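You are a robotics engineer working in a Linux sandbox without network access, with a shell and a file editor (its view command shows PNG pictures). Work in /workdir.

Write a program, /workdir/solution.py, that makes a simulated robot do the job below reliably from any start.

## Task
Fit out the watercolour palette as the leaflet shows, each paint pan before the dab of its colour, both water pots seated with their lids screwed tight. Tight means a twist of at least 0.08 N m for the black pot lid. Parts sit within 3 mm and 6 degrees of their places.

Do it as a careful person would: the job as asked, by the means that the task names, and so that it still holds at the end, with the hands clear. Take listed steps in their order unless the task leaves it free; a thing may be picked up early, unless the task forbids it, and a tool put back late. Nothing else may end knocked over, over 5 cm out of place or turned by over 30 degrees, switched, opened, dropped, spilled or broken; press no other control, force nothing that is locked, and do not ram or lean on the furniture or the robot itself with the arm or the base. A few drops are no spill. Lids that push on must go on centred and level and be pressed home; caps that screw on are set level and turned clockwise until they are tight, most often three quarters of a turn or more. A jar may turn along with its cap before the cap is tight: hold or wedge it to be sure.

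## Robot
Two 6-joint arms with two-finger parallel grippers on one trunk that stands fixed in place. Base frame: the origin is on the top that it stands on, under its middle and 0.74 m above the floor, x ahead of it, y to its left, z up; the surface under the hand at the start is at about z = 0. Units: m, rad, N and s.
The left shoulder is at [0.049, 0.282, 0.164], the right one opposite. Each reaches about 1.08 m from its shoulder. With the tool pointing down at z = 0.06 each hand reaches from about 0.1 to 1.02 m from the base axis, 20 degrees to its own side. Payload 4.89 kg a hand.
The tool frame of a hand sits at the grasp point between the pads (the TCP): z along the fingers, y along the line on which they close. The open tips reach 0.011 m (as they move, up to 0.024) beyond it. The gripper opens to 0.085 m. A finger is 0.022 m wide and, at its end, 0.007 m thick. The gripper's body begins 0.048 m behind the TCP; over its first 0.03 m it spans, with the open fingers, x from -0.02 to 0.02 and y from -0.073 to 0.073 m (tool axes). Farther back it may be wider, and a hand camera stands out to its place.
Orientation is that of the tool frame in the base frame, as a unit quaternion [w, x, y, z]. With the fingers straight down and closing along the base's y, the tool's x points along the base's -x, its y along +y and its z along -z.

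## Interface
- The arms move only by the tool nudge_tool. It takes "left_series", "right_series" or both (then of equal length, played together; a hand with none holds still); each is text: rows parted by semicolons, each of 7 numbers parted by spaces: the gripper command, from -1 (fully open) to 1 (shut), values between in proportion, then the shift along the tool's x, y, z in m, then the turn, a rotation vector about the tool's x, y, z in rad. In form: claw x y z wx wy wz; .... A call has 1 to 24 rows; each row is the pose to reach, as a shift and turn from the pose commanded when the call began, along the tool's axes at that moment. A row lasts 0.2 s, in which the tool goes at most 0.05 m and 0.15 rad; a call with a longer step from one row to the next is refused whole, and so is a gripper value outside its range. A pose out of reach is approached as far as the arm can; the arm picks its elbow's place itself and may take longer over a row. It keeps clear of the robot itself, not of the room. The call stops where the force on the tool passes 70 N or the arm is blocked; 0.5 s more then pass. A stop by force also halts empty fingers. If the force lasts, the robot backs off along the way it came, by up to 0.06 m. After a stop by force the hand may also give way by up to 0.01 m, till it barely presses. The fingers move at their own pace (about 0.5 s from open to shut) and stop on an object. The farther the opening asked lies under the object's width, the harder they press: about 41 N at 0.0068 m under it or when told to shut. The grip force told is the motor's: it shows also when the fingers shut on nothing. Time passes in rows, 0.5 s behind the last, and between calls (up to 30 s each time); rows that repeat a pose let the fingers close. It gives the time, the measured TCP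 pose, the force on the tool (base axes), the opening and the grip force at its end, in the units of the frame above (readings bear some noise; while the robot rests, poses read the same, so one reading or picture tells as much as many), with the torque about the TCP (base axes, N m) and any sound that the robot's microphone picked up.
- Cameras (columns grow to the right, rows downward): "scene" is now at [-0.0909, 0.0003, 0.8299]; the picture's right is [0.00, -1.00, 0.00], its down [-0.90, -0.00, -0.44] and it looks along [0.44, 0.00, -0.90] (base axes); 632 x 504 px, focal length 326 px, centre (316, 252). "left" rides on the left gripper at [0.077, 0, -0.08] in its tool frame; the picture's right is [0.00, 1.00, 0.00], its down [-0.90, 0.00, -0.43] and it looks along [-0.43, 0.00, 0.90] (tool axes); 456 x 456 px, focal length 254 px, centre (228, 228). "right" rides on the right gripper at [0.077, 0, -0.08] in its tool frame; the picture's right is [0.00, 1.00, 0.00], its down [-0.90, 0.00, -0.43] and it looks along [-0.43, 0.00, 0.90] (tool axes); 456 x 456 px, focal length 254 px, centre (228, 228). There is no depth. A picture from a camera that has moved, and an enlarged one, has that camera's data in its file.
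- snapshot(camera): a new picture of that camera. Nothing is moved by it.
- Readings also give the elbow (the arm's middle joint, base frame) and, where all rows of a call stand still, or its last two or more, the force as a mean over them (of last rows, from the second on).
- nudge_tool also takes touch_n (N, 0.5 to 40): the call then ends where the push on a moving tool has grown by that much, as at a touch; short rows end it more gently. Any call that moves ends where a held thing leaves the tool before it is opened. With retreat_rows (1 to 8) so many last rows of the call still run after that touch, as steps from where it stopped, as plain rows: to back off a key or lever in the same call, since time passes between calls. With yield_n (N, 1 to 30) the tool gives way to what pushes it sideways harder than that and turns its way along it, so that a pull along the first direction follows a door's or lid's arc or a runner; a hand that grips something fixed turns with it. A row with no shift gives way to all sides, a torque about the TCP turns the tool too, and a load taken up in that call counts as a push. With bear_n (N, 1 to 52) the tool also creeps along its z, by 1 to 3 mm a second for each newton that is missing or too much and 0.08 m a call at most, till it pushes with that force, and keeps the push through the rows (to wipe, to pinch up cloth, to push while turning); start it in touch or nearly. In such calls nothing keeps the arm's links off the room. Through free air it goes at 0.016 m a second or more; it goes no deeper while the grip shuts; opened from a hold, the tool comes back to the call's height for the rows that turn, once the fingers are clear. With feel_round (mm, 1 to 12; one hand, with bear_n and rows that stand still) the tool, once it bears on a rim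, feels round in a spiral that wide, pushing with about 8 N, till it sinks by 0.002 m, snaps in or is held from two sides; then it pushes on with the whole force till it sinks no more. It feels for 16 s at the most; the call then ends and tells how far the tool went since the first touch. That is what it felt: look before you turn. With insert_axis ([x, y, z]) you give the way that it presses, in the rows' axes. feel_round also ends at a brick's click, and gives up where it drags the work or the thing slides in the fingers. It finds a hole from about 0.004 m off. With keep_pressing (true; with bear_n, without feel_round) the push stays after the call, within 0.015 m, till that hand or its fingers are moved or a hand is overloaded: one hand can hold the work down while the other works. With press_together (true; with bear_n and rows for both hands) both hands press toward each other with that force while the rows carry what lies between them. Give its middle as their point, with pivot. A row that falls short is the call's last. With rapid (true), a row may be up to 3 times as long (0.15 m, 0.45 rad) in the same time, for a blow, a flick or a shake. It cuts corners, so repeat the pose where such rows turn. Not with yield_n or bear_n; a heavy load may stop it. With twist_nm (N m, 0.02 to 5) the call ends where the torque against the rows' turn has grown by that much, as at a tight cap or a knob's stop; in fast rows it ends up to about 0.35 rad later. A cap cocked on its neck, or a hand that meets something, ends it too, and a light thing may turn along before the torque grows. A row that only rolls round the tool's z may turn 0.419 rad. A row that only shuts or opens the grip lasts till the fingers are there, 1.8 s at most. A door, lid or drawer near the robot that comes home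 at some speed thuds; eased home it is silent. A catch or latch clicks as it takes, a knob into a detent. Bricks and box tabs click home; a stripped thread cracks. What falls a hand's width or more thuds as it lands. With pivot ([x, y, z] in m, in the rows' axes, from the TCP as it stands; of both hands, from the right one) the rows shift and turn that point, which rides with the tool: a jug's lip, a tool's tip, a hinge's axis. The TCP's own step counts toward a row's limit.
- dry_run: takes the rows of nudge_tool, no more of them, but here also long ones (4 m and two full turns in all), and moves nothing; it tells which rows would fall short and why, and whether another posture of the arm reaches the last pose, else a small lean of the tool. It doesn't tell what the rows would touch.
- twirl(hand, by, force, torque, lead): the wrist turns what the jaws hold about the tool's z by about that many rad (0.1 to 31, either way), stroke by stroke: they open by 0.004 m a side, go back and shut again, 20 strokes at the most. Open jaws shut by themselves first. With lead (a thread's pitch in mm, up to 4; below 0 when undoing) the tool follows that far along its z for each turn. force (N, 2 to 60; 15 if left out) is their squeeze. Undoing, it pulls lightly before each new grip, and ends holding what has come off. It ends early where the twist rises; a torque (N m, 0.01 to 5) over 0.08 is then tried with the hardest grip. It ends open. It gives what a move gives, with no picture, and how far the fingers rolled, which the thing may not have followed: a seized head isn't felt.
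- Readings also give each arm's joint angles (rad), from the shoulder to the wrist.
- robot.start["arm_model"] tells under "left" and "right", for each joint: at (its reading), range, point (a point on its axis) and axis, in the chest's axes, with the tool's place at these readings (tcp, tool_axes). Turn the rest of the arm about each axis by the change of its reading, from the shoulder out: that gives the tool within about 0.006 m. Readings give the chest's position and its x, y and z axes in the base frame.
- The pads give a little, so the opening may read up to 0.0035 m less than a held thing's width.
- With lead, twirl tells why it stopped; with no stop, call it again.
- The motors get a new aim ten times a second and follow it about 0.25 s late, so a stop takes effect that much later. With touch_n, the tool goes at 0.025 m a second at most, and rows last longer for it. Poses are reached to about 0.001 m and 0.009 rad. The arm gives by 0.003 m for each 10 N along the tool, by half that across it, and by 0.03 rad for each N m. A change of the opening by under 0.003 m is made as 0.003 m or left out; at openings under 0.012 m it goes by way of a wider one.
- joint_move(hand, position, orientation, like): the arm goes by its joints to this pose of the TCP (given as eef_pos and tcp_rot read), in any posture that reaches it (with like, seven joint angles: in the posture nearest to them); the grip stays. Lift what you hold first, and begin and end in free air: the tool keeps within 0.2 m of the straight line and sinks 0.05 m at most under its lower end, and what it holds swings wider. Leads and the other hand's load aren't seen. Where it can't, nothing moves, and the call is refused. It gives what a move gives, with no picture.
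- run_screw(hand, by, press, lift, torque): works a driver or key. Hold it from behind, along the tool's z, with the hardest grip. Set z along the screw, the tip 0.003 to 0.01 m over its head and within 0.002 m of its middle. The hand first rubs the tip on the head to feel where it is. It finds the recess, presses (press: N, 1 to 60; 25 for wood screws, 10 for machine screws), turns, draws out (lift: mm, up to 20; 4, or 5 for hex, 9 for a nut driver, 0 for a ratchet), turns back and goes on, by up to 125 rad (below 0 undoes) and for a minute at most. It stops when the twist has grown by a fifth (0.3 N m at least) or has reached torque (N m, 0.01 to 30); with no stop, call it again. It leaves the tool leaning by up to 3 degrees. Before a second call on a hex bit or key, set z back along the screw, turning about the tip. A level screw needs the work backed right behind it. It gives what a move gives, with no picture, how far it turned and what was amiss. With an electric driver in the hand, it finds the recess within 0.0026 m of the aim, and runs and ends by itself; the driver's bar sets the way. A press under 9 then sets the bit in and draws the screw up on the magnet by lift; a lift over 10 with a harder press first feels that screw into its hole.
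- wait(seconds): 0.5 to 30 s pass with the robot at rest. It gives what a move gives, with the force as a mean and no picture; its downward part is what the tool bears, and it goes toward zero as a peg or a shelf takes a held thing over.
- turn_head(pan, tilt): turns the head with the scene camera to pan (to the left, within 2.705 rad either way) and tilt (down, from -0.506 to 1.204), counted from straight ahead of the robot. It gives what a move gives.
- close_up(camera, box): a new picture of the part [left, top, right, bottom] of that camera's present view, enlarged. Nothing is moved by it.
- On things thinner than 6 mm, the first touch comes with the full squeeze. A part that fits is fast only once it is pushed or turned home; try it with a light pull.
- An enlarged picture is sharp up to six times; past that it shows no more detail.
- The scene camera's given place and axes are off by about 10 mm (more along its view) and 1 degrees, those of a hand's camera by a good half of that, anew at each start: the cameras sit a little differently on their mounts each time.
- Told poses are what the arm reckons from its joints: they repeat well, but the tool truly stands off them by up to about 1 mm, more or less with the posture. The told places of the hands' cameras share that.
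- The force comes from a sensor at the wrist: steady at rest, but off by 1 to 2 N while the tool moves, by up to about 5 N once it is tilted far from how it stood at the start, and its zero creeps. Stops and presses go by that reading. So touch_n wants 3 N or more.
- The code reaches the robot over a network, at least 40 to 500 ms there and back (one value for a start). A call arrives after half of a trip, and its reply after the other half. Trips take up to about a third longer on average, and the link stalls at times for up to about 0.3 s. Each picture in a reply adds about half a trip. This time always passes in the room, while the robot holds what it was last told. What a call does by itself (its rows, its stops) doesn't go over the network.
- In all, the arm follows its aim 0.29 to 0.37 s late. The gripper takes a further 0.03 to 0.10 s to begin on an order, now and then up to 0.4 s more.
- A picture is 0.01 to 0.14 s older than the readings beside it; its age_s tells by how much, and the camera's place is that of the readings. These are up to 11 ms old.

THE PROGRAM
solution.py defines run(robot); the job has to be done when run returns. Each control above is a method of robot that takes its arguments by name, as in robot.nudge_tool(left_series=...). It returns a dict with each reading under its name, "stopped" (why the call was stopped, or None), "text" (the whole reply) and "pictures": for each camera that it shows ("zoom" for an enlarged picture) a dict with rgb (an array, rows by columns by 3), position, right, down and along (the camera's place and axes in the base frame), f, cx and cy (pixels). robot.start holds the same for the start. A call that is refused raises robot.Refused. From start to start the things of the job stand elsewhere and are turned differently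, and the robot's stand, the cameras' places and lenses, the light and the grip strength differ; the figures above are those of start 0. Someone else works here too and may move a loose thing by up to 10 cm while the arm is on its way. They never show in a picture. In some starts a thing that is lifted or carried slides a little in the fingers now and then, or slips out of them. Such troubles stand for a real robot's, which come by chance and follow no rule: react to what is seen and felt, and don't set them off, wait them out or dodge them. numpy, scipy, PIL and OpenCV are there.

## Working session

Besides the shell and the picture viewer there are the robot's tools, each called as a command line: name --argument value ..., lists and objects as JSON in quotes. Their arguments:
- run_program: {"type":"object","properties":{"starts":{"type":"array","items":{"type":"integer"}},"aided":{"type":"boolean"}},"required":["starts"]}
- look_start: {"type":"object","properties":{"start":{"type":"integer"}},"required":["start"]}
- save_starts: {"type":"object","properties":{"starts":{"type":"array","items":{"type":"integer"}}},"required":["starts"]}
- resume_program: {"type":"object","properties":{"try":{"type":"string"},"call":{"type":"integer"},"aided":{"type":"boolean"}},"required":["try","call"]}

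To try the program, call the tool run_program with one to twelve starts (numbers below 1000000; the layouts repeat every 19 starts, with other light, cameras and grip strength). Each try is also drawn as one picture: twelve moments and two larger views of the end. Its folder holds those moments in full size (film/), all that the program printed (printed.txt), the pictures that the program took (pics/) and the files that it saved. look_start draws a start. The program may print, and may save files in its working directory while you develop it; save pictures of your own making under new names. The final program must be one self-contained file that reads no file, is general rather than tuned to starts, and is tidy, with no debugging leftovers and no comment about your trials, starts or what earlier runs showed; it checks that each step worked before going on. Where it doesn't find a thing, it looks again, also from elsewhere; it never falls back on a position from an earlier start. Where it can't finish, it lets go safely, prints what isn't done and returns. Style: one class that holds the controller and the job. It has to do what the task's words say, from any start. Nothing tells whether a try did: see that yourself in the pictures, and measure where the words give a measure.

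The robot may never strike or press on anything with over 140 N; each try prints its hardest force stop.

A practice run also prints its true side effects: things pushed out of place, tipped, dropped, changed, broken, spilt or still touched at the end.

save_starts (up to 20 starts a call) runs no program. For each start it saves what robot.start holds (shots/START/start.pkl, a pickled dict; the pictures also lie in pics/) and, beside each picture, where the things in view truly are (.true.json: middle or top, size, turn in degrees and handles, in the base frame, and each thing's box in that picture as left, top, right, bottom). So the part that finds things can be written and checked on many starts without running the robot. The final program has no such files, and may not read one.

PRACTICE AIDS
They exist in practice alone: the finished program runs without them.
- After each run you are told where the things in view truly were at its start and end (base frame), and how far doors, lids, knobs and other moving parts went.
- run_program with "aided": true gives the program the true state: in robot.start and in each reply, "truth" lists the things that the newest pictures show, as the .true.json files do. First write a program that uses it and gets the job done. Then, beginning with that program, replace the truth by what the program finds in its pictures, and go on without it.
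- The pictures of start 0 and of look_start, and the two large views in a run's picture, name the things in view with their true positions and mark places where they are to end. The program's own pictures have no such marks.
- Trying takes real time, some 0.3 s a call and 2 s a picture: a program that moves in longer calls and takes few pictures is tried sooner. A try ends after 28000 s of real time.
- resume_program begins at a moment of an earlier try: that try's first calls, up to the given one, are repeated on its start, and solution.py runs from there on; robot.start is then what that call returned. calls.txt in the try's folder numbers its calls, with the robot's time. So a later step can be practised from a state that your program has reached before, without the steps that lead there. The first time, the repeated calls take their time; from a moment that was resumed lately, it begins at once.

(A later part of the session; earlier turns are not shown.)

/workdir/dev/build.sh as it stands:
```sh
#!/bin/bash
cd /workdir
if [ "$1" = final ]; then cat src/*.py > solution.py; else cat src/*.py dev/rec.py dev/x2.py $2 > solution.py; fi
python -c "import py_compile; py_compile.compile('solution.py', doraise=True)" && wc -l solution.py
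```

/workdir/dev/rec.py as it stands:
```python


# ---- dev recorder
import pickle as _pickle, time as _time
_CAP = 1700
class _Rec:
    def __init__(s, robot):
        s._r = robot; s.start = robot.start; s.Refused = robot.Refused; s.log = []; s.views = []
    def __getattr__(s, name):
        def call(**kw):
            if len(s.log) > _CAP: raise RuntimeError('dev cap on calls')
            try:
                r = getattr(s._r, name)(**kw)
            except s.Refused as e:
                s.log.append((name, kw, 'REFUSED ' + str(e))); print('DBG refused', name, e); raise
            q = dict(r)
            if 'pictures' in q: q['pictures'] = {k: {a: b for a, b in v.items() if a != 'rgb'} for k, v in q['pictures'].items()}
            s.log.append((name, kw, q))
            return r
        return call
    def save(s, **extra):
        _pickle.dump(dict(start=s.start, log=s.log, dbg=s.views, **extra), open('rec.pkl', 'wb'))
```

```bash
cd /workdir && export OMP_NUM_THREADS=1 OPENBLAS_NUM_THREADS=1 && python dev/chk.py runs/028_* 2>&1 | tail -60; for s in 141 145 147 148; do echo == $s; grep -E "FAILED|STOP|SOUND|STOCK|NONE|confirm|STAGE|cpu" runs/028_start$s/log.txt | cut -c1-260; done
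```

```text
028_start138 pans 1.3 tilt 0 pal 1 l0.5/1 l0.4/2 b0.9/0 b0.6/0 d1.0/0 d0.9/0 maxtries 3 {'FEEL': 3}
028_start139 pans 1.4 tilt 0 pal 1 l0.3/2 l0.3/2 b1.3/0 b0.7/0 d1.0/0 d1.1/0 maxtries 3 {'FEEL': 1}
028_start140 pans 2.2 tilt 0 pal 0 l0.4/1 l0.8/2 b0.9/0 b0.4/1 d1.4/1 d1.3/0 maxtries 3 {'FEEL': 1}
028_start141 pans 1.4 tilt 0 pal 1 l0.3/1 l0.2/1 b1.4/0 b0.7/0 d1.3/0 d1.2/0 maxtries 4 {'FEEL': 1}
028_start142 pans 1.0 tilt 0 pal 0 l0.2/1 l0.2/1 b0.6/1 b0.3/0 d1.1/0 d1.1/0 maxtries 4 {'FEEL': 2, 'press': 1}
028_start143 pans 0.5 tilt 0 pal 3 l1.3/1 l1.8/1 b1.2/0 b0.6/0 d0.5/0 d0.7/0 maxtries 3 {'FEEL': 7, 'again': 1, 'go': 2, 'STOP': 1}
028_start144 pans 1.1 tilt 0 pal 0 l0.4/1 l0.6/2 b0.6/0 b1.0/0 d0.5/0 d0.7/0 maxtries 3 {'FEEL': 2}
028_start145 pans 1.5 tilt 0 pal 1 l0.9/1 l0.5/2 b1.3/0 b1.3/1 d0.8/0 d0.9/0 maxtries 5 {'FEEL': 2, 'holds': 1, 'again': 1, 'go': 1, 'STOP': 1}
028_start146 pans 1.3 tilt 0 pal 3 l0.7/1 l1.3/1 b1.2/0 b1.0/0 d1.0/0 d1.0/0 maxtries 3 {'FEEL': 7, 'holds': 2, 'go': 2, 'STOP': 2}
028_start147 pans 1.1 tilt 0 pal 2 l0.9/1 l1.0/1 b1.1/0 b0.1/0 d0.8/0 d0.8/0 maxtries 4 {'FEEL': 1, 'holds': 1, 'go': 2, 'STOP': 1}
028_start148 pans 1.4 tilt 0 pal 1 l0.9/3 l0.2/1 b1.8/0 b1.2/0 d1.3/0 d1.2/0 maxtries 6 {'FEEL': 1, 'press': 1, 'holds': 1, 'go': 2, 'STOP': 1}
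028_start149 pans 1.5 tilt 0 pal 0 l0.9/1 l1.2/1 b1.4/0 b0.3/0 d1.0/0 d0.9/0 maxtries 3 {'go': 1}
== 141
   75 #60 STOCK [ 0.32 -0.29  0.01] r0.22 views 3 cpu 64 gone [] new 8 [] missing {'pan': 12}
  123 #83 STOCK [0.35 0.31 0.01] r0.22 views 3 cpu 6 gone [] new 12 ['pan@[507 311  13] tilt 22 ag 0.98 ev 0.42', 'pan@[191 229  14] tilt 26 ag 0.98 ev 0.42', 'pan@[521 270  10] tilt 89 ag 0.92 ev 0.18'] missing {}
  123 #83 PLAN paint pan 1 try 1 pan@[521 270  10] tilt 89 left cost 2.19 w 0.015 lean 10/10 STAGE [0.53 0.41 0.01] tilt 90 cpu 3.5
  164 #102 PLAN paint pan 1 try 2 pan@[526 411  10] tilt 90 left cost 2.22 w 0.032 lean 60/13 STAGE [0.53 0.41 0.01] tilt 17
  355 #238 PLAN paint pan 6 try 1 pan@[259 410  17] tilt 1 left cost 1.39 w 0.032 lean 29/30 STAGE [0.36 0.47 0.01] tilt 0
  448 #304 PLAN paint pan 8 try 1 pan@[191 229  14] tilt 26 left cost 1.70 w 0.021 lean 20/20 STAGE [0.39 0.23 0.02] tilt 0
  547 #373 PLAN paint pan 10 try 1 pan@[208 352  17] tilt 1 left cost 1.65 w 0.032 lean 30/30 STAGE [0.36 0.47 0.01] tilt 0
 1098 #739 STOCK [ 0.33 -0.01  0.01] r0.18 views 3 cpu 1 gone [] new 0 [] missing {}
== 145
   68 #60 STOCK [ 0.35 -0.33  0.01] r0.22 views 3 cpu 48 gone [] new 8 ['pot@[ 189 -204   24] tilt 15 ag 0.90 ev 0.32'] missing {'pan': 12}
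  112 #83 STOCK [0.35 0.3  0.01] r0.22 views 3 cpu 7 gone [] new 12 ['pan@[205 437  14] tilt 24 ag 0.97 ev 0.43', 'pan@[271 439  13] tilt 20 ag 0.94 ev 0.41', 'pan@[418 431  14] tilt 22 ag 0.96 ev 0.40', 'pan@[237 165  15] tilt 28 ag 0.96 ev 0.42'] missing {}
  208 #155 PLAN paint pan 4 try 1 pan@[237 165  15] tilt 28 left cost 1.65 w 0.021 lean 20/10 STAGE [0.45 0.21 0.02] tilt 0
  462 #360 PLAN paint pan 12 try 1 pan@[205 437  14] tilt 24 left cost 2.04 w 0.032 lean 36/40 STAGE [0.36 0.46 0.01] tilt 0
  468 #364   again FAILED ag 0.21 d[0. 0. 0.] r[0. 0. 0.]
  480 #385 confirm pan@[205 437  14] tilt 24 None ag 0.24 n 348 d[0. 0. 0.] r[0. 0. 0.]
  480 #385 STOCK [0.21 0.44 0.01] r0.13 views 3 cpu 3 gone ['pan@[205 437  14] tilt 24'] new 1 ['pan@[186 435  11] tilt 90 ag 0.93 ev 0.19'] missing {}
  480 #385   pick FAILED
  480 #385 PLAN paint pan 12 try 2 pan@[186 435  11] tilt 90 left cost 1.28 w 0.032 lean 30/30 STAGE [0.36 0.46 0.01] tilt 90 cpu 2.7
  517 #406 PLAN paint pan 12 try 3 pan@[359 455  10] tilt 90 left cost 2.06 w 0.032 lean 60/30 STAGE [0.36 0.46 0.01] tilt 0
  891 #662   STOP stopped in row 8 (right hand): the held thing left the tool; the commanded pose is now the measured one
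  891 #662   go FAILED right [ 0.25 -0.06  0.08] [ 0.  0. -1.]
  891 #662   holds FAILED 0.05 0.0383 at [ 292.3 -244.6   90.8]
  904 #685 STOCK [ 0.29 -0.24  0.01] r0.14 views 3 cpu 3 gone [] new 1 ['dish@[ 321 -305   26] tilt 22 ag 0.91 ev 0.38'] missing {}
  996 #756 STOCK [ 0.32 -0.01  0.01] r0.18 views 3 cpu 1 gone [] new 0 [] missing {}
== 147
   62 #53   go FAILED right [ 0.42 -0.44  0.32] [-0.21  0.28 -0.94]
   66 #60 STOCK [ 0.34 -0.35  0.01] r0.22 views 3 cpu 18 gone [] new 8 [] missing {'pan': 12}
  100 #84 STOCK [0.35 0.3  0.01] r0.22 views 3 cpu 4 gone [] new 12 ['pan@[343 441  11] tilt 29 ag 0.91 ev 0.35', 'pan@[248 433  14] tilt 25 ag 0.94 ev 0.37', 'pan@[180 198  11] tilt 89 ag 0.84 ev 0.19', 'pan@[458 151  10] tilt 90 ag 0.89 ev 0.19'] missing {}
  100 #84 PLAN paint pan 1 try 1 pan@[180 198  11] tilt 89 left cost 2.12 w 0.032 lean 1/58 STAGE [0.17 0.15 0.01] tilt 32 cpu 1.6
  134 #103 PLAN paint pan 1 try 2 pan@[458 151  10] tilt 90 left cost 2.86 w 0.032 lean 30/60 STAGE [0.46 0.14 0.01] tilt 0
  354 #268 PLAN paint pan 7 try 1 pan@[225 356  16] tilt 0 left cost 1.39 w 0.032 lean 30/30 STAGE [0.27 0.21 0.02] tilt 0
  802 #602   STOP stopped in row 13 (right hand): the held thing left the tool; the commanded pose is now the measured one
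  802 #602   go FAILED right [ 0.37 -0.    0.08] [ 0.    0.25 -0.97]
  802 #602   holds FAILED 0.012 0.0 at [369.4  -3.2  81.2]
  814 #625 STOCK [0.37 0.   0.01] r0.19 views 3 cpu 4 gone [] new 1 ['brush@[371   3  34] tilt 0 ag 0.94 ev 0.38'] missing {}
  915 #717 STOCK [ 0.3  -0.05  0.01] r0.18 views 3 cpu 1 gone [] new 0 [] missing {}
== 148
   73 #53   go FAILED right [ 0.34 -0.32  0.32] [-0.21  0.28 -0.94]
   78 #60 STOCK [ 0.26 -0.23  0.01] r0.22 views 3 cpu 5 gone [] new 8 [] missing {'pan': 12}
  105 #84 STOCK [0.3  0.39 0.01] r0.22 views 3 cpu 9 gone [] new 12 ['pan@[460 516  15] tilt 26 ag 0.94 ev 0.40', 'pan@[462 411  14] tilt 24 ag 0.95 ev 0.39'] missing {}
  180 #130 PLAN paint pan 3 try 1 pan@[182 466  17] tilt 1 left cost 1.69 w 0.032 lean 30/30 STAGE [0.36 0.42 0.02] tilt 0
  199 #144   STOP stopped in row 5 (left hand): the held thing left the tool; the commanded pose is now the measured one
  199 #144   press FAILED d[-0.14  0.05 28.06] r[0.2 0.3 0.1] F [ 0.7  0.1 -0.3] calls 1
  199 #144   holds FAILED 0.032 0.0199 at [373.4 430.7  66.3]
  214 #166 STOCK [0.36 0.42 0.01] r0.13 views 3 cpu 1 gone [] new 1 ['pan@[382 437  17] tilt 0 ag 0.93 ev 0.37'] missing {}
  340 #259 PLAN paint pan 7 try 1 pan@[177 415  17] tilt 0 left cost 2.72 w 0.032 lean 50/50 STAGE [0.36 0.42 0.02] tilt 0
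  346 #264   pick FAILED
  346 #264 PLAN paint pan 7 try 2 pan@[177 415  16] tilt 1 left cost 3.74 w 0.021 lean 60/60 STAGE [0.36 0.42 0.02] tilt 0
  346 #273   go FAILED left [0.19 0.43 0.08] [-0.58 -0.64 -0.5 ]
  346 #273   pick FAILED
  346 #273 PLAN paint pan 7 try 3 pan@[177 415  16] tilt 1 right cost 2.83 w 0.032 lean 49/50 STAGE [0.36 0.42 0.02] tilt 0
  361 #283   pick FAILED
  361 #283 PLAN paint pan 7 try 4 pan@[175 416  16] tilt 1 left cost 1.68 w 0.032 lean 29/30 STAGE [0.36 0.42 0.02] tilt 0
  424 #327 PLAN paint pan 8 try 1 pan@[162 287  17] tilt 1 left cost 1.80 w 0.021 lean 20/20 STAGE [0.36 0.39 0.02] tilt 0
 1072 #764 STOCK [0.29 0.11 0.01] r0.18 views 3 cpu 1 gone [] new 0 [] missing {}
```

```bash
cd /workdir && dev/build.sh final && grep -nE "truth|open\(|print\(|pickle|TODO" solution.py; python -m pyflakes solution.py 2>&1 | head; awk 'length>140' solution.py | wc -l; mkdir -p keep && cp solution.py keep/sol_a.py
```

```text
1749 solution.py
1733:            print("Not done: the palette was not found.")
1739:        print(f"Not done: {', '.join(undone)}." if undone else "The palette is fitted out.")
1747:        print(f"The robot refused a call: {refusal}")
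python3.13: No module named pyflakes
3
```

run_program --starts '[1000,1001,1002,1003,1004,1005,1006,1007,1008,1009]'

```text
start 1000: the program ran to its end; ended at 1071 s after 781 calls; force stops 0; side effects: none; picture: runs/029_start1000/film.png
truly, at the start (base frame, m): studio palette middle [0.318, -0.015, 0.018], turned -90.0 degrees; yellow paint pan middle [0.387, 0.297, 0.017], turned 73.0 degrees; orange paint pan middle [0.467, 0.166, 0.017], turned -31.0 degrees; red paint pan middle [0.207, 0.259, 0.017], turned -83.0 degrees; pink paint pan middle [0.237, 0.165, 0.015], turned -159.0 degrees; purple paint pan middle [0.418, 0.432, 0.014], turned -34.0 degrees; blue paint pan middle [0.272, 0.439, 0.013], turned 158.0 degrees; teal paint pan middle [0.312, 0.307, 0.017], turned -151.0 degrees; green paint pan middle [0.283, 0.257, 0.017], turned 84.0 degrees; beige paint pan middle [0.453, 0.327, 0.017], turned -7.0 degrees; brown paint pan middle [0.36, 0.18, 0.017], turned -44.0 degrees; grey paint pan middle [0.311, 0.39, 0.017], turned 3.0 degrees; square water pot middle [0.442, -0.35, 0.028], turned -47.0 degrees; white mixing dish middle [0.474, -0.431, 0.018], turned 12.0 degrees; square water pot middle [0.189, -0.204, 0.024], turned 103.0 degrees; white mixing dish middle [0.34, -0.445, 0.018], turned -91.0 degrees
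truly, at the end (base frame, m): studio palette middle [0.318, -0.015, 0.018], turned -90.0 degrees; yellow paint pan middle [0.39, 0.113, 0.023], turned -90.0 degrees; orange paint pan middle [0.39, 0.08, 0.023], turned -90.0 degrees; red paint pan middle [0.39, 0.047, 0.023], turned -90.0 degrees; pink paint pan middle [0.39, 0.014, 0.023], turned -90.0 degrees; purple paint pan middle [0.39, -0.019, 0.023], turned -90.0 degrees; blue paint pan middle [0.39, -0.052, 0.023], turned 90.0 degrees; teal paint pan middle [0.33, 0.113, 0.023], turned 90.0 degrees; green paint pan middle [0.33, 0.08, 0.023], turned -90.0 degrees; beige paint pan middle [0.33, 0.047, 0.023], turned -90.0 degrees; brown paint pan middle [0.33, 0.014, 0.023], turned -90.0 degrees; grey paint pan middle [0.33, -0.019, 0.023], turned -90.0 degrees; black paint pan middle [0.33, -0.052, 0.023], turned -90.0 degrees; square water pot middle [0.322, -0.127, 0.03], turned -1.0 degrees; white mixing dish middle [0.246, -0.125, 0.024], turned 76.0 degrees; square water pot middle [0.392, -0.127, 0.03], turned -1.0 degrees
The palette is fitted out.

start 1001: the program ran to its end; ended at 947 s after 723 calls; force stops 0; side effects: none; picture: runs/029_start1001/film.png
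truly, at the start (base frame, m): studio palette middle [0.379, -0.02, 0.018], turned 88.0 degrees; yellow paint pan middle [0.369, 0.262, 0.017], turned 168.0 degrees; orange paint pan middle [0.487, 0.178, 0.017], turned 121.0 degrees; red paint pan middle [0.398, 0.435, 0.008], turned -97.0 degrees; pink paint pan middle [0.502, 0.291, 0.017], turned -43.0 degrees; purple paint pan middle [0.373, 0.348, 0.017], turned 134.0 degrees; blue paint pan middle [0.318, 0.212, 0.017], turned 123.0 degrees; green paint pan middle [0.224, 0.384, 0.017], turned -84.0 degrees; beige paint pan middle [0.454, 0.244, 0.017], turned 109.0 degrees; brown paint pan middle [0.499, 0.401, 0.017], turned 139.0 degrees; grey paint pan middle [0.447, 0.305, 0.017], turned 131.0 degrees; black paint pan middle [0.379, 0.205, 0.017], turned 74.0 degrees; square water pot middle [0.465, -0.265, 0.028], turned 61.0 degrees; white mixing dish middle [0.441, -0.461, 0.018], turned -77.0 degrees; square water pot middle [0.312, -0.4, 0.028], turned -179.0 degrees; white mixing dish middle [0.348, -0.464, 0.018], turned 22.0 degrees
truly, at the end (base frame, m): studio palette middle [0.379, -0.021, 0.018], turned 87.0 degrees; yellow paint pan middle [0.301, -0.145, 0.023], turned 88.0 degrees; orange paint pan middle [0.303, -0.112, 0.023], turned 87.0 degrees; red paint pan middle [0.304, -0.079, 0.023], turned 87.0 degrees; pink paint pan middle [0.306, -0.046, 0.023], turned -93.0 degrees; purple paint pan middle [0.307, -0.013, 0.023], turned 87.0 degrees; blue paint pan middle [0.309, 0.02, 0.023], turned 87.0 degrees; teal paint pan middle [0.361, -0.148, 0.023], turned 87.0 degrees; green paint pan middle [0.362, -0.115, 0.023], turned 87.0 degrees; beige paint pan middle [0.364, -0.082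, 0.023], turned 87.0 degrees; brown paint pan middle [0.365, -0.049, 0.023], turned 88.0 degrees; grey paint pan middle [0.367, -0.016, 0.023], turned 87.0 degrees; black paint pan middle [0.368, 0.017, 0.023], turned -93.0 degrees; square water pot middle [0.31, 0.095, 0.03], turned 176.0 degrees; white mixing dish middle [0.453, 0.02, 0.024], turned -23.0 degrees; square water pot middle [0.38, 0.091, 0.03], turned -94.0 degrees
The palette is fitted out.

start 1002: the program ran to its end; ended at 1111 s after 715 calls; force stops 0; side effects: none; picture: runs/029_start1002/film.png
truly, at the start (base frame, m): studio palette middle [0.305, -0.051, 0.018], turned -180.0 degrees; yellow paint pan middle [0.342, 0.442, 0.011], turned 86.0 degrees; orange paint pan middle [0.457, 0.151, 0.011], turned -97.0 degrees; red paint pan middle [0.283, 0.282, 0.017], turned -17.0 degrees; pink paint pan middle [0.408, 0.357, 0.017], turned -163.0 degrees; purple paint pan middle [0.452, 0.373, 0.017], turned -153.0 degrees; teal paint pan middle [0.224, 0.357, 0.017], turned 103.0 degrees; green paint pan middle [0.319, 0.363, 0.017], turned 124.0 degrees; beige paint pan middle [0.375, 0.203, 0.017], turned 27.0 degrees; brown paint pan middle [0.418, 0.228, 0.017], turned 174.0 degrees; grey paint pan middle [0.469, 0.31, 0.017], turned 133.0 degrees; black paint pan middle [0.179, 0.199, 0.011], turned 164.0 degrees; square water pot middle [0.486, -0.244, 0.028], turned 13.0 degrees; white mixing dish middle [0.474, -0.447, 0.018], turned -115.0 degrees; white mixing dish middle [0.362, -0.438, 0.018], turned -15.0 degrees; red watercolour brush middle [0.23, -0.325, 0.023], turned -96.0 degrees
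truly, at the end (base frame, m): studio palette middle [0.304, -0.048, 0.018], turned 179.0 degrees; yellow paint pan middle [0.431, -0.121, 0.023], turned -1.0 degrees; orange paint pan middle [0.399, -0.121, 0.023], turned -1.0 degrees; red paint pan middle [0.366, -0.121, 0.023], turned -1.0 degrees; pink paint pan middle [0.333, -0.121, 0.023], turned 179.0 degrees; purple paint pan middle [0.3, -0.12, 0.023], turned 179.0 degrees; blue paint pan middle [0.267, -0.12, 0.023], turned 180.0 degrees; teal paint pan middle [0.432, -0.061, 0.023], turned 179.0 degrees; green paint pan middle [0.399, -0.061, 0.023], turned 180.0 degrees; beige paint pan middle [0.366, -0.061, 0.023], turned 0.0 degrees; brown paint pan middle [0.333, -0.061, 0.023], turned 179.0 degrees; grey paint pan middle [0.3, -0.06, 0.023], turned 180.0 degrees; black paint pan middle [0.267, -0.06, 0.023], turned 179.0 degrees; square water pot middle [0.191, -0.121, 0.03], turned -2.0 degrees; white mixing dish middle [0.194, 0.025, 0.024], turned -29.0 degrees; square water pot middle [0.192, -0.051, 0.03], turned 178.0 degrees
The palette is fitted out.

start 1003: the program ran to its end; ended at 1066 s after 777 calls; force stops 0; side effects: none; picture: runs/029_start1003/film.png
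truly, at the start (base frame, m): studio palette middle [0.289, 0.113, 0.018], turned -8.0 degrees; yellow paint pan middle [0.377, 0.453, 0.017], turned -36.0 degrees; orange paint pan middle [0.307, 0.413, 0.017], turned -76.0 degrees; pink paint pan middle [0.459, 0.516, 0.015], turned -118.0 degrees; purple paint pan middle [0.326, 0.515, 0.017], turned 43.0 degrees; blue paint pan middle [0.268, 0.467, 0.017], turned 8.0 degrees; beige paint pan middle [0.461, 0.412, 0.014], turned 79.0 degrees; brown paint pan middle [0.257, 0.388, 0.017], turned -139.0 degrees; grey paint pan middle [0.395, 0.304, 0.017], turned -4.0 degrees; black paint pan middle [0.226, 0.309, 0.017], turned -74.0 degrees; square water pot middle [0.343, -0.17, 0.028], turned 26.0 degrees; white mixing dish middle [0.362, -0.315, 0.018], turned -92.0 degrees; square water pot middle [0.413, -0.203, 0.028], turned -39.0 degrees; white mixing dish middle [0.283, -0.341, 0.018], turned 91.0 degrees; red watercolour brush middle [0.151, -0.217, 0.023], turned -92.0 degrees; blue watercolour brush middle [0.2, -0.234, 0.023], turned -92.0 degrees
truly, at the end (base frame, m): studio palette middle [0.287, 0.114, 0.018], turned -8.0 degrees; yellow paint pan middle [0.17, 0.203, 0.023], turned -8.0 degrees; orange paint pan middle [0.203, 0.199, 0.023], turned 172.0 degrees; red paint pan middle [0.236, 0.194, 0.023], turned -8.0 degrees; pink paint pan middle [0.268, 0.189, 0.023], turned 173.0 degrees; purple paint pan middle [0.301, 0.185, 0.023], turned -8.0 degrees; blue paint pan middle [0.334, 0.18, 0.023], turned -8.0 degrees; teal paint pan middle [0.162, 0.144, 0.023], turned -8.0 degrees; green paint pan middle [0.195, 0.139, 0.023], turned -8.0 degrees; beige paint pan middle [0.227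, 0.135, 0.023], turned -8.0 degrees; brown paint pan middle [0.26, 0.13, 0.023], turned 172.0 degrees; grey paint pan middle [0.293, 0.125, 0.023], turned -9.0 degrees; black paint pan middle [0.325, 0.12, 0.023], turned -8.0 degrees; square water pot middle [0.398, 0.102, 0.03], turned 81.0 degrees; white mixing dish middle [0.32, 0.037, 0.024], turned -47.0 degrees; square water pot middle [0.408, 0.172, 0.03], turned -9.0 degrees
The palette is fitted out.

start 1004: the program ran to its end; ended at 1121 s after 726 calls; force stops 0; side effects: none; picture: runs/029_start1004/film.png
truly, at the start (base frame, m): studio palette middle [0.301, 0.087, 0.018], turned -90.0 degrees; yellow paint pan middle [0.426, 0.462, 0.017], turned 176.0 degrees; orange paint pan middle [0.491, 0.272, 0.017], turned -22.0 degrees; red paint pan middle [0.469, 0.483, 0.017], turned 171.0 degrees; pink paint pan middle [0.396, 0.325, 0.017], turned -49.0 degrees; purple paint pan middle [0.245, 0.311, 0.017], turned -129.0 degrees; green paint pan middle [0.488, 0.386, 0.017], turned 0.0 degrees; beige paint pan middle [0.411, 0.529, 0.016], turned -155.0 degrees; grey paint pan middle [0.218, 0.266, 0.017], turned 109.0 degrees; black paint pan middle [0.293, 0.541, 0.008], turned -91.0 degrees; square water pot middle [0.42, -0.266, 0.028], turned -61.0 degrees; white mixing dish middle [0.294, -0.362, 0.018], turned 165.0 degrees; square water pot middle [0.138, -0.284, 0.025], turned 141.0 degrees; white mixing dish middle [0.443, -0.188, 0.018], turned 42.0 degrees; red watercolour brush middle [0.198, -0.221, 0.023], turned -99.0 degrees; blue watercolour brush middle [0.245, -0.244, 0.023], turned -99.0 degrees
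truly, at the end (base frame, m): studio palette middle [0.3, 0.086, 0.018], turned -90.0 degrees; yellow paint pan middle [0.372, 0.215, 0.023], turned 90.0 degrees; orange paint pan middle [0.372, 0.182, 0.023], turned -90.0 degrees; red paint pan middle [0.372, 0.149, 0.023], turned 90.0 degrees; pink paint pan middle [0.372, 0.116, 0.023], turned -90.0 degrees; purple paint pan middle [0.372, 0.083, 0.023], turned -90.0 degrees; blue paint pan middle [0.373, 0.05, 0.023], turned 90.0 degrees; teal paint pan middle [0.311, 0.215, 0.023], turned 91.0 degrees; green paint pan middle [0.311, 0.182, 0.023], turned -90.0 degrees; beige paint pan middle [0.312, 0.149, 0.023], turned 90.0 degrees; brown paint pan middle [0.312, 0.116, 0.023], turned 90.0 degrees; grey paint pan middle [0.312, 0.083, 0.023], turned 90.0 degrees; black paint pan middle [0.313, 0.05, 0.023], turned 90.0 degrees; square water pot middle [0.375, -0.025, 0.03], turned -91.0 degrees; white mixing dish middle [0.229, -0.024, 0.024], turned -138.0 degrees; white mixing dish middle [0.229, 0.042, 0.024], turned 71.0 degrees
The palette is fitted out.

start 1005: the program ran to its end; ended at 859 s after 675 calls; force stops 0; side effects: none; picture: runs/029_start1005/film.png
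truly, at the start (base frame, m): studio palette middle [0.325, 0.005, 0.018], turned -2.0 degrees; yellow paint pan middle [0.388, 0.244, 0.017], turned -98.0 degrees; orange paint pan middle [0.325, 0.194, 0.017], turned -151.0 degrees; red paint pan middle [0.278, 0.441, 0.011], turned 68.0 degrees; pink paint pan middle [0.214, 0.42, 0.017], turned -89.0 degrees; purple paint pan middle [0.441, 0.413, 0.015], turned 129.0 degrees; blue paint pan middle [0.243, 0.245, 0.017], turned -175.0 degrees; teal paint pan middle [0.268, 0.342, 0.017], turned -77.0 degrees; green paint pan middle [0.203, 0.176, 0.017], turned 179.0 degrees; beige paint pan middle [0.395, 0.322, 0.017], turned 114.0 degrees; brown paint pan middle [0.331, 0.265, 0.017], turned 54.0 degrees; grey paint pan middle [0.491, 0.41, 0.015], turned -14.0 degrees; black paint pan middle [0.243, 0.168, 0.017], turned -163.0 degrees; square water pot middle [0.431, -0.364, 0.028], turned 6.0 degrees; white mixing dish middle [0.438, -0.439, 0.018], turned 25.0 degrees; square water pot middle [0.376, -0.32, 0.028], turned -14.0 degrees
truly, at the end (base frame, m): studio palette middle [0.325, 0.005, 0.018], turned -2.0 degrees; yellow paint pan middle [0.2, 0.081, 0.023], turned 178.0 degrees; orange paint pan middle [0.232, 0.08, 0.023], turned 179.0 degrees; red paint pan middle [0.265, 0.079, 0.023], turned -2.0 degrees; pink paint pan middle [0.298, 0.078, 0.023], turned 178.0 degrees; purple paint pan middle [0.331, 0.077, 0.023], turned -2.0 degrees; blue paint pan middle [0.364, 0.076, 0.023], turned 178.0 degrees; teal paint pan middle [0.197, 0.021, 0.023], turned -2.0 degrees; green paint pan middle [0.23, 0.02, 0.023], turned 178.0 degrees; beige paint pan middle [0.263, 0.019, 0.023],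 turned 178.0 degrees; brown paint pan middle [0.296, 0.018, 0.023], turned -2.0 degrees; grey paint pan middle [0.329, 0.017, 0.023], turned -2.0 degrees; black paint pan middle [0.362, 0.016, 0.023], turned 178.0 degrees; square water pot middle [0.437, 0.006, 0.03], turned -3.0 degrees; white mixing dish middle [0.367, -0.068, 0.024], turned 78.0 degrees; square water pot middle [0.439, 0.075, 0.03], turned -3.0 degrees
The palette is fitted out.

start 1006: the program ran to its end; ended at 958 s after 641 calls; force stops 0; side effects: none; picture: runs/029_start1006/film.png
truly, at the start (base frame, m): studio palette middle [0.25, 0.066, 0.018], turned -170.0 degrees; yellow paint pan middle [0.373, 0.451, 0.017], turned -1.0 degrees; orange paint pan middle [0.212, 0.26, 0.013], turned -62.0 degrees; red paint pan middle [0.479, 0.53, 0.017], turned -121.0 degrees; pink paint pan middle [0.368, 0.371, 0.017], turned -66.0 degrees; purple paint pan middle [0.255, 0.403, 0.017], turned -11.0 degrees; teal paint pan middle [0.358, 0.512, 0.017], turned -47.0 degrees; green paint pan middle [0.476, 0.369, 0.017], turned 136.0 degrees; beige paint pan middle [0.491, 0.427, 0.017], turned 40.0 degrees; brown paint pan middle [0.303, 0.528, 0.017], turned 63.0 degrees; grey paint pan middle [0.308, 0.478, 0.017], turned -86.0 degrees; black paint pan middle [0.485, 0.307, 0.017], turned -72.0 degrees; square water pot middle [0.426, -0.257, 0.028], turned 52.0 degrees; white mixing dish middle [0.471, -0.322, 0.018], turned 67.0 degrees; square water pot middle [0.284, -0.178, 0.028], turned -9.0 degrees; white mixing dish middle [0.332, -0.337, 0.018], turned 19.0 degrees
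truly, at the end (base frame, m): studio palette middle [0.248, 0.064, 0.018], turned -170.0 degrees; yellow paint pan middle [0.386, 0.015, 0.023], turned 10.0 degrees; orange paint pan middle [0.354, 0.01, 0.023], turned 10.0 degrees; red paint pan middle [0.321, 0.004, 0.023], turned -170.0 degrees; pink paint pan middle [0.289, -0.002, 0.023], turned 10.0 degrees; purple paint pan middle [0.256, -0.008, 0.023], turned 10.0 degrees; blue paint pan middle [0.224, -0.013, 0.023], turned 10.0 degrees; teal paint pan middle [0.376, 0.074, 0.023], turned -170.0 degrees; green paint pan middle [0.344, 0.068, 0.023], turned -170.0 degrees; beige paint pan middle [0.311, 0.063, 0.023], turned 10.0 degrees; brown paint pan middle [0.278, 0.057, 0.023], turned 10.0 degrees; grey paint pan middle [0.246, 0.051, 0.023], turned -170.0 degrees; black paint pan middle [0.214, 0.046, 0.023], turned 10.0 degrees; square water pot middle [0.138, 0.041, 0.03], turned -171.0 degrees; white mixing dish middle [0.127, 0.117, 0.024], turned 143.0 degrees; square water pot middle [0.15, -0.028, 0.03], turned 99.0 degrees
The palette is fitted out.

start 1007: the program ran to its end; ended at 1036 s after 726 calls; force stops 0; side effects: none; picture: runs/029_start1007/film.png
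truly, at the start (base frame, m): studio palette middle [0.296, -0.021, 0.018], turned -174.0 degrees; yellow paint pan middle [0.353, 0.374, 0.017], turned -118.0 degrees; orange paint pan middle [0.455, 0.185, 0.017], turned 30.0 degrees; red paint pan middle [0.281, 0.209, 0.017], turned 8.0 degrees; pink paint pan middle [0.425, 0.276, 0.017], turned 28.0 degrees; purple paint pan middle [0.246, 0.387, 0.017], turned -178.0 degrees; blue paint pan middle [0.331, 0.221, 0.017], turned 43.0 degrees; teal paint pan middle [0.391, 0.204, 0.017], turned -132.0 degrees; green paint pan middle [0.194, 0.221, 0.017], turned -22.0 degrees; beige paint pan middle [0.513, 0.404, 0.011], turned 23.0 degrees; brown paint pan middle [0.357, 0.424, 0.017], turned -111.0 degrees; grey paint pan middle [0.199, 0.316, 0.017], turned -105.0 degrees; square water pot middle [0.474, -0.238, 0.028], turned -103.0 degrees; white mixing dish middle [0.49, -0.45, 0.018], turned -117.0 degrees; square water pot middle [0.473, -0.311, 0.028], turned 56.0 degrees; white mixing dish middle [0.365, -0.453, 0.018], turned -170.0 degrees
truly, at the end (base frame, m): studio palette middle [0.296, -0.022, 0.018], turned -174.0 degrees; yellow paint pan middle [0.43, -0.081, 0.023], turned -174.0 degrees; orange paint pan middle [0.398, -0.085, 0.023], turned 6.0 degrees; red paint pan middle [0.365, -0.087, 0.023], turned 5.0 degrees; pink paint pan middle [0.332, -0.091, 0.023], turned 6.0 degrees; purple paint pan middle [0.299, -0.094, 0.023], turned 6.0 degrees; blue paint pan middle [0.266, -0.097, 0.023], turned 6.0 degrees; teal paint pan middle [0.425, -0.021, 0.023], turned -174.0 degrees; green paint pan middle [0.392, -0.025, 0.023], turned 6.0 degrees; beige paint pan middle [0.36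, -0.028, 0.023], turned -174.0 degrees; brown paint pan middle [0.326, -0.031, 0.023], turned -174.0 degrees; grey paint pan middle [0.293, -0.034, 0.023], turned 6.0 degrees; black paint pan middle [0.261, -0.037, 0.023], turned 6.0 degrees; square water pot middle [0.192, -0.106, 0.03], turned -85.0 degrees; white mixing dish middle [0.18, 0.039, 0.024], turned -22.0 degrees; square water pot middle [0.185, -0.037, 0.03], turned -175.0 degrees
The palette is fitted out.

start 1008: the program ran to its end; ended at 1036 s after 736 calls; force stops 0; side effects: none; picture: runs/029_start1008/film.png
truly, at the start (base frame, m): studio palette middle [0.318, -0.015, 0.018], turned -90.0 degrees; yellow paint pan middle [0.49, 0.411, 0.017], turned -97.0 degrees; orange paint pan middle [0.406, 0.144, 0.011], turned 149.0 degrees; pink paint pan middle [0.449, 0.358, 0.017], turned 175.0 degrees; purple paint pan middle [0.355, 0.357, 0.017], turned -120.0 degrees; blue paint pan middle [0.435, 0.229, 0.017], turned -177.0 degrees; teal paint pan middle [0.209, 0.167, 0.017], turned 57.0 degrees; green paint pan middle [0.395, 0.273, 0.017], turned -101.0 degrees; beige paint pan middle [0.31, 0.422, 0.017], turned -161.0 degrees; brown paint pan middle [0.427, 0.435, 0.012], turned 91.0 degrees; grey paint pan middle [0.276, 0.166, 0.017], turned -100.0 degrees; black paint pan middle [0.269, 0.229, 0.017], turned 166.0 degrees; square water pot middle [0.416, -0.236, 0.028], turned -73.0 degrees; white mixing dish middle [0.498, -0.399, 0.015], turned -71.0 degrees; square water pot middle [0.455, -0.314, 0.028], turned -18.0 degrees; white mixing dish middle [0.358, -0.463, 0.017], turned -133.0 degrees
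truly, at the end (base frame, m): studio palette middle [0.32, -0.015, 0.018], turned -90.0 degrees; yellow paint pan middle [0.391, 0.113, 0.023], turned 90.0 degrees; orange paint pan middle [0.391, 0.081, 0.023], turned 90.0 degrees; red paint pan middle [0.391, 0.048, 0.023], turned 90.0 degrees; pink paint pan middle [0.392, 0.014, 0.023], turned 90.0 degrees; purple paint pan middle [0.391, -0.018, 0.023], turned 90.0 degrees; blue paint pan middle [0.392, -0.051, 0.023], turned 90.0 degrees; teal paint pan middle [0.331, 0.114, 0.023], turned -90.0 degrees; green paint pan middle [0.331, 0.081, 0.023], turned 90.0 degrees; beige paint pan middle [0.332, 0.047, 0.023], turned 90.0 degrees; brown paint pan middle [0.332, 0.014, 0.023], turned -90.0 degrees; grey paint pan middle [0.332, -0.019, 0.023], turned -90.0 degrees; black paint pan middle [0.332, -0.052, 0.023], turned 91.0 degrees; square water pot middle [0.394, -0.126, 0.03], turned -90.0 degrees; white mixing dish middle [0.248, -0.125, 0.024], turned -2.0 degrees; square water pot middle [0.324, -0.127, 0.03], turned 0.0 degrees
The palette is fitted out.

start 1009: the program ran to its end; ended at 1096 s after 736 calls; force stops 0; side effects: none; picture: runs/029_start1009/film.png
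truly, at the start (base frame, m): studio palette middle [0.366, -0.023, 0.018], turned -94.0 degrees; yellow paint pan middle [0.459, 0.407, 0.017], turned 44.0 degrees; orange paint pan middle [0.439, 0.212, 0.017], turned -79.0 degrees; red paint pan middle [0.373, 0.434, 0.013], turned 120.0 degrees; pink paint pan middle [0.491, 0.23, 0.017], turned -141.0 degrees; purple paint pan middle [0.355, 0.344, 0.017], turned 163.0 degrees; blue paint pan middle [0.286, 0.274, 0.017], turned -116.0 degrees; teal paint pan middle [0.512, 0.383, 0.014], turned -49.0 degrees; green paint pan middle [0.303, 0.373, 0.017], turned -22.0 degrees; beige paint pan middle [0.492, 0.312, 0.017], turned -34.0 degrees; grey paint pan middle [0.254, 0.142, 0.011], turned -35.0 degrees; black paint pan middle [0.226, 0.266, 0.017], turned 23.0 degrees; square water pot middle [0.407, -0.223, 0.028], turned 92.0 degrees; white mixing dish middle [0.452, -0.465, 0.017], turned -20.0 degrees; square water pot middle [0.414, -0.387, 0.028], turned -65.0 degrees; white mixing dish middle [0.308, -0.396, 0.018], turned -71.0 degrees
truly, at the end (base frame, m): studio palette middle [0.358, -0.022, 0.018], turned -93.0 degrees; yellow paint pan middle [0.437, 0.101, 0.023], turned -93.0 degrees; orange paint pan middle [0.436, 0.068, 0.023], turned -93.0 degrees; red paint pan middle [0.434, 0.035, 0.023], turned -93.0 degrees; pink paint pan middle [0.432, 0.002, 0.023], turned 87.0 degrees; purple paint pan middle [0.43, -0.03, 0.023], turned 87.0 degrees; blue paint pan middle [0.428, -0.063, 0.023], turned 87.0 degrees; teal paint pan middle [0.377, 0.104, 0.023], turned -93.0 degrees; green paint pan middle [0.376, 0.071, 0.023], turned -93.0 degrees; beige paint pan middle [0.374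, 0.039, 0.023], turned -93.0 degrees; brown paint pan middle [0.372, 0.006, 0.023], turned 87.0 degrees; grey paint pan middle [0.37, -0.027, 0.023], turned -93.0 degrees; black paint pan middle [0.368, -0.06, 0.023], turned -93.0 degrees; square water pot middle [0.426, -0.138, 0.03], turned 86.0 degrees; white mixing dish middle [0.28, -0.128, 0.024], turned 119.0 degrees; square water pot middle [0.356, -0.135, 0.03], turned -94.0 degrees
The palette is fitted out.
```

```bash
cd /workdir; ls runs/029_start1000; ls runs/029_start1000/film; ls runs/029_start1000/pics | tail -30; cat runs/029_start1000/pics/$(ls runs/029_start1000/pics | grep json | tail -1); tail -5 runs/029_start1000/calls.txt | cut -c1-300; grep -n twist_nm runs/029_start1000/calls.txt | cut -c1-100 | head
```

```text
calls.txt
film
film.png
pics
printed.txt
solution.py
00_0s.png
01_30s.png
02_66s.png
03_128s.png
04_180s.png
05_251s.png
06_357s.png
07_496s.png
08_687s.png
09_805s.png
10_944s.png
11_1071s.png
801_right.json
801_right.png
812_zoom.json
812_zoom.png
813_right.json
813_right.png
817_zoom.json
817_zoom.png
818_zoom.json
818_zoom.png
819_zoom.json
819_zoom.png
820_zoom.json
820_zoom.png
824_zoom.json
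824_zoom.png
825_zoom.json
825_zoom.png
826_zoom.json
826_zoom.png
827_zoom.json
827_zoom.png
831_zoom.json
831_zoom.png
832_zoom.json
832_zoom.png
833_zoom.json
833_zoom.png
834_zoom.json
834_zoom.png
{"position": [0.3355, -0.1207, 0.3658], "right": [-0.0162, 0.9574, 0.2884], "down": [0.9735, -0.0506, 0.2228], "along": [0.2279, 0.2844, -0.9312], "f": 863.0, "cx": 68.1, "cy": 319.9, "age_s": 0.029}777 1066.1 s close_up
778 1066.3 s close_up
779 1066.6 s close_up
780 1068.3 s dry_run
781 1070.9 s nudge_tool
```

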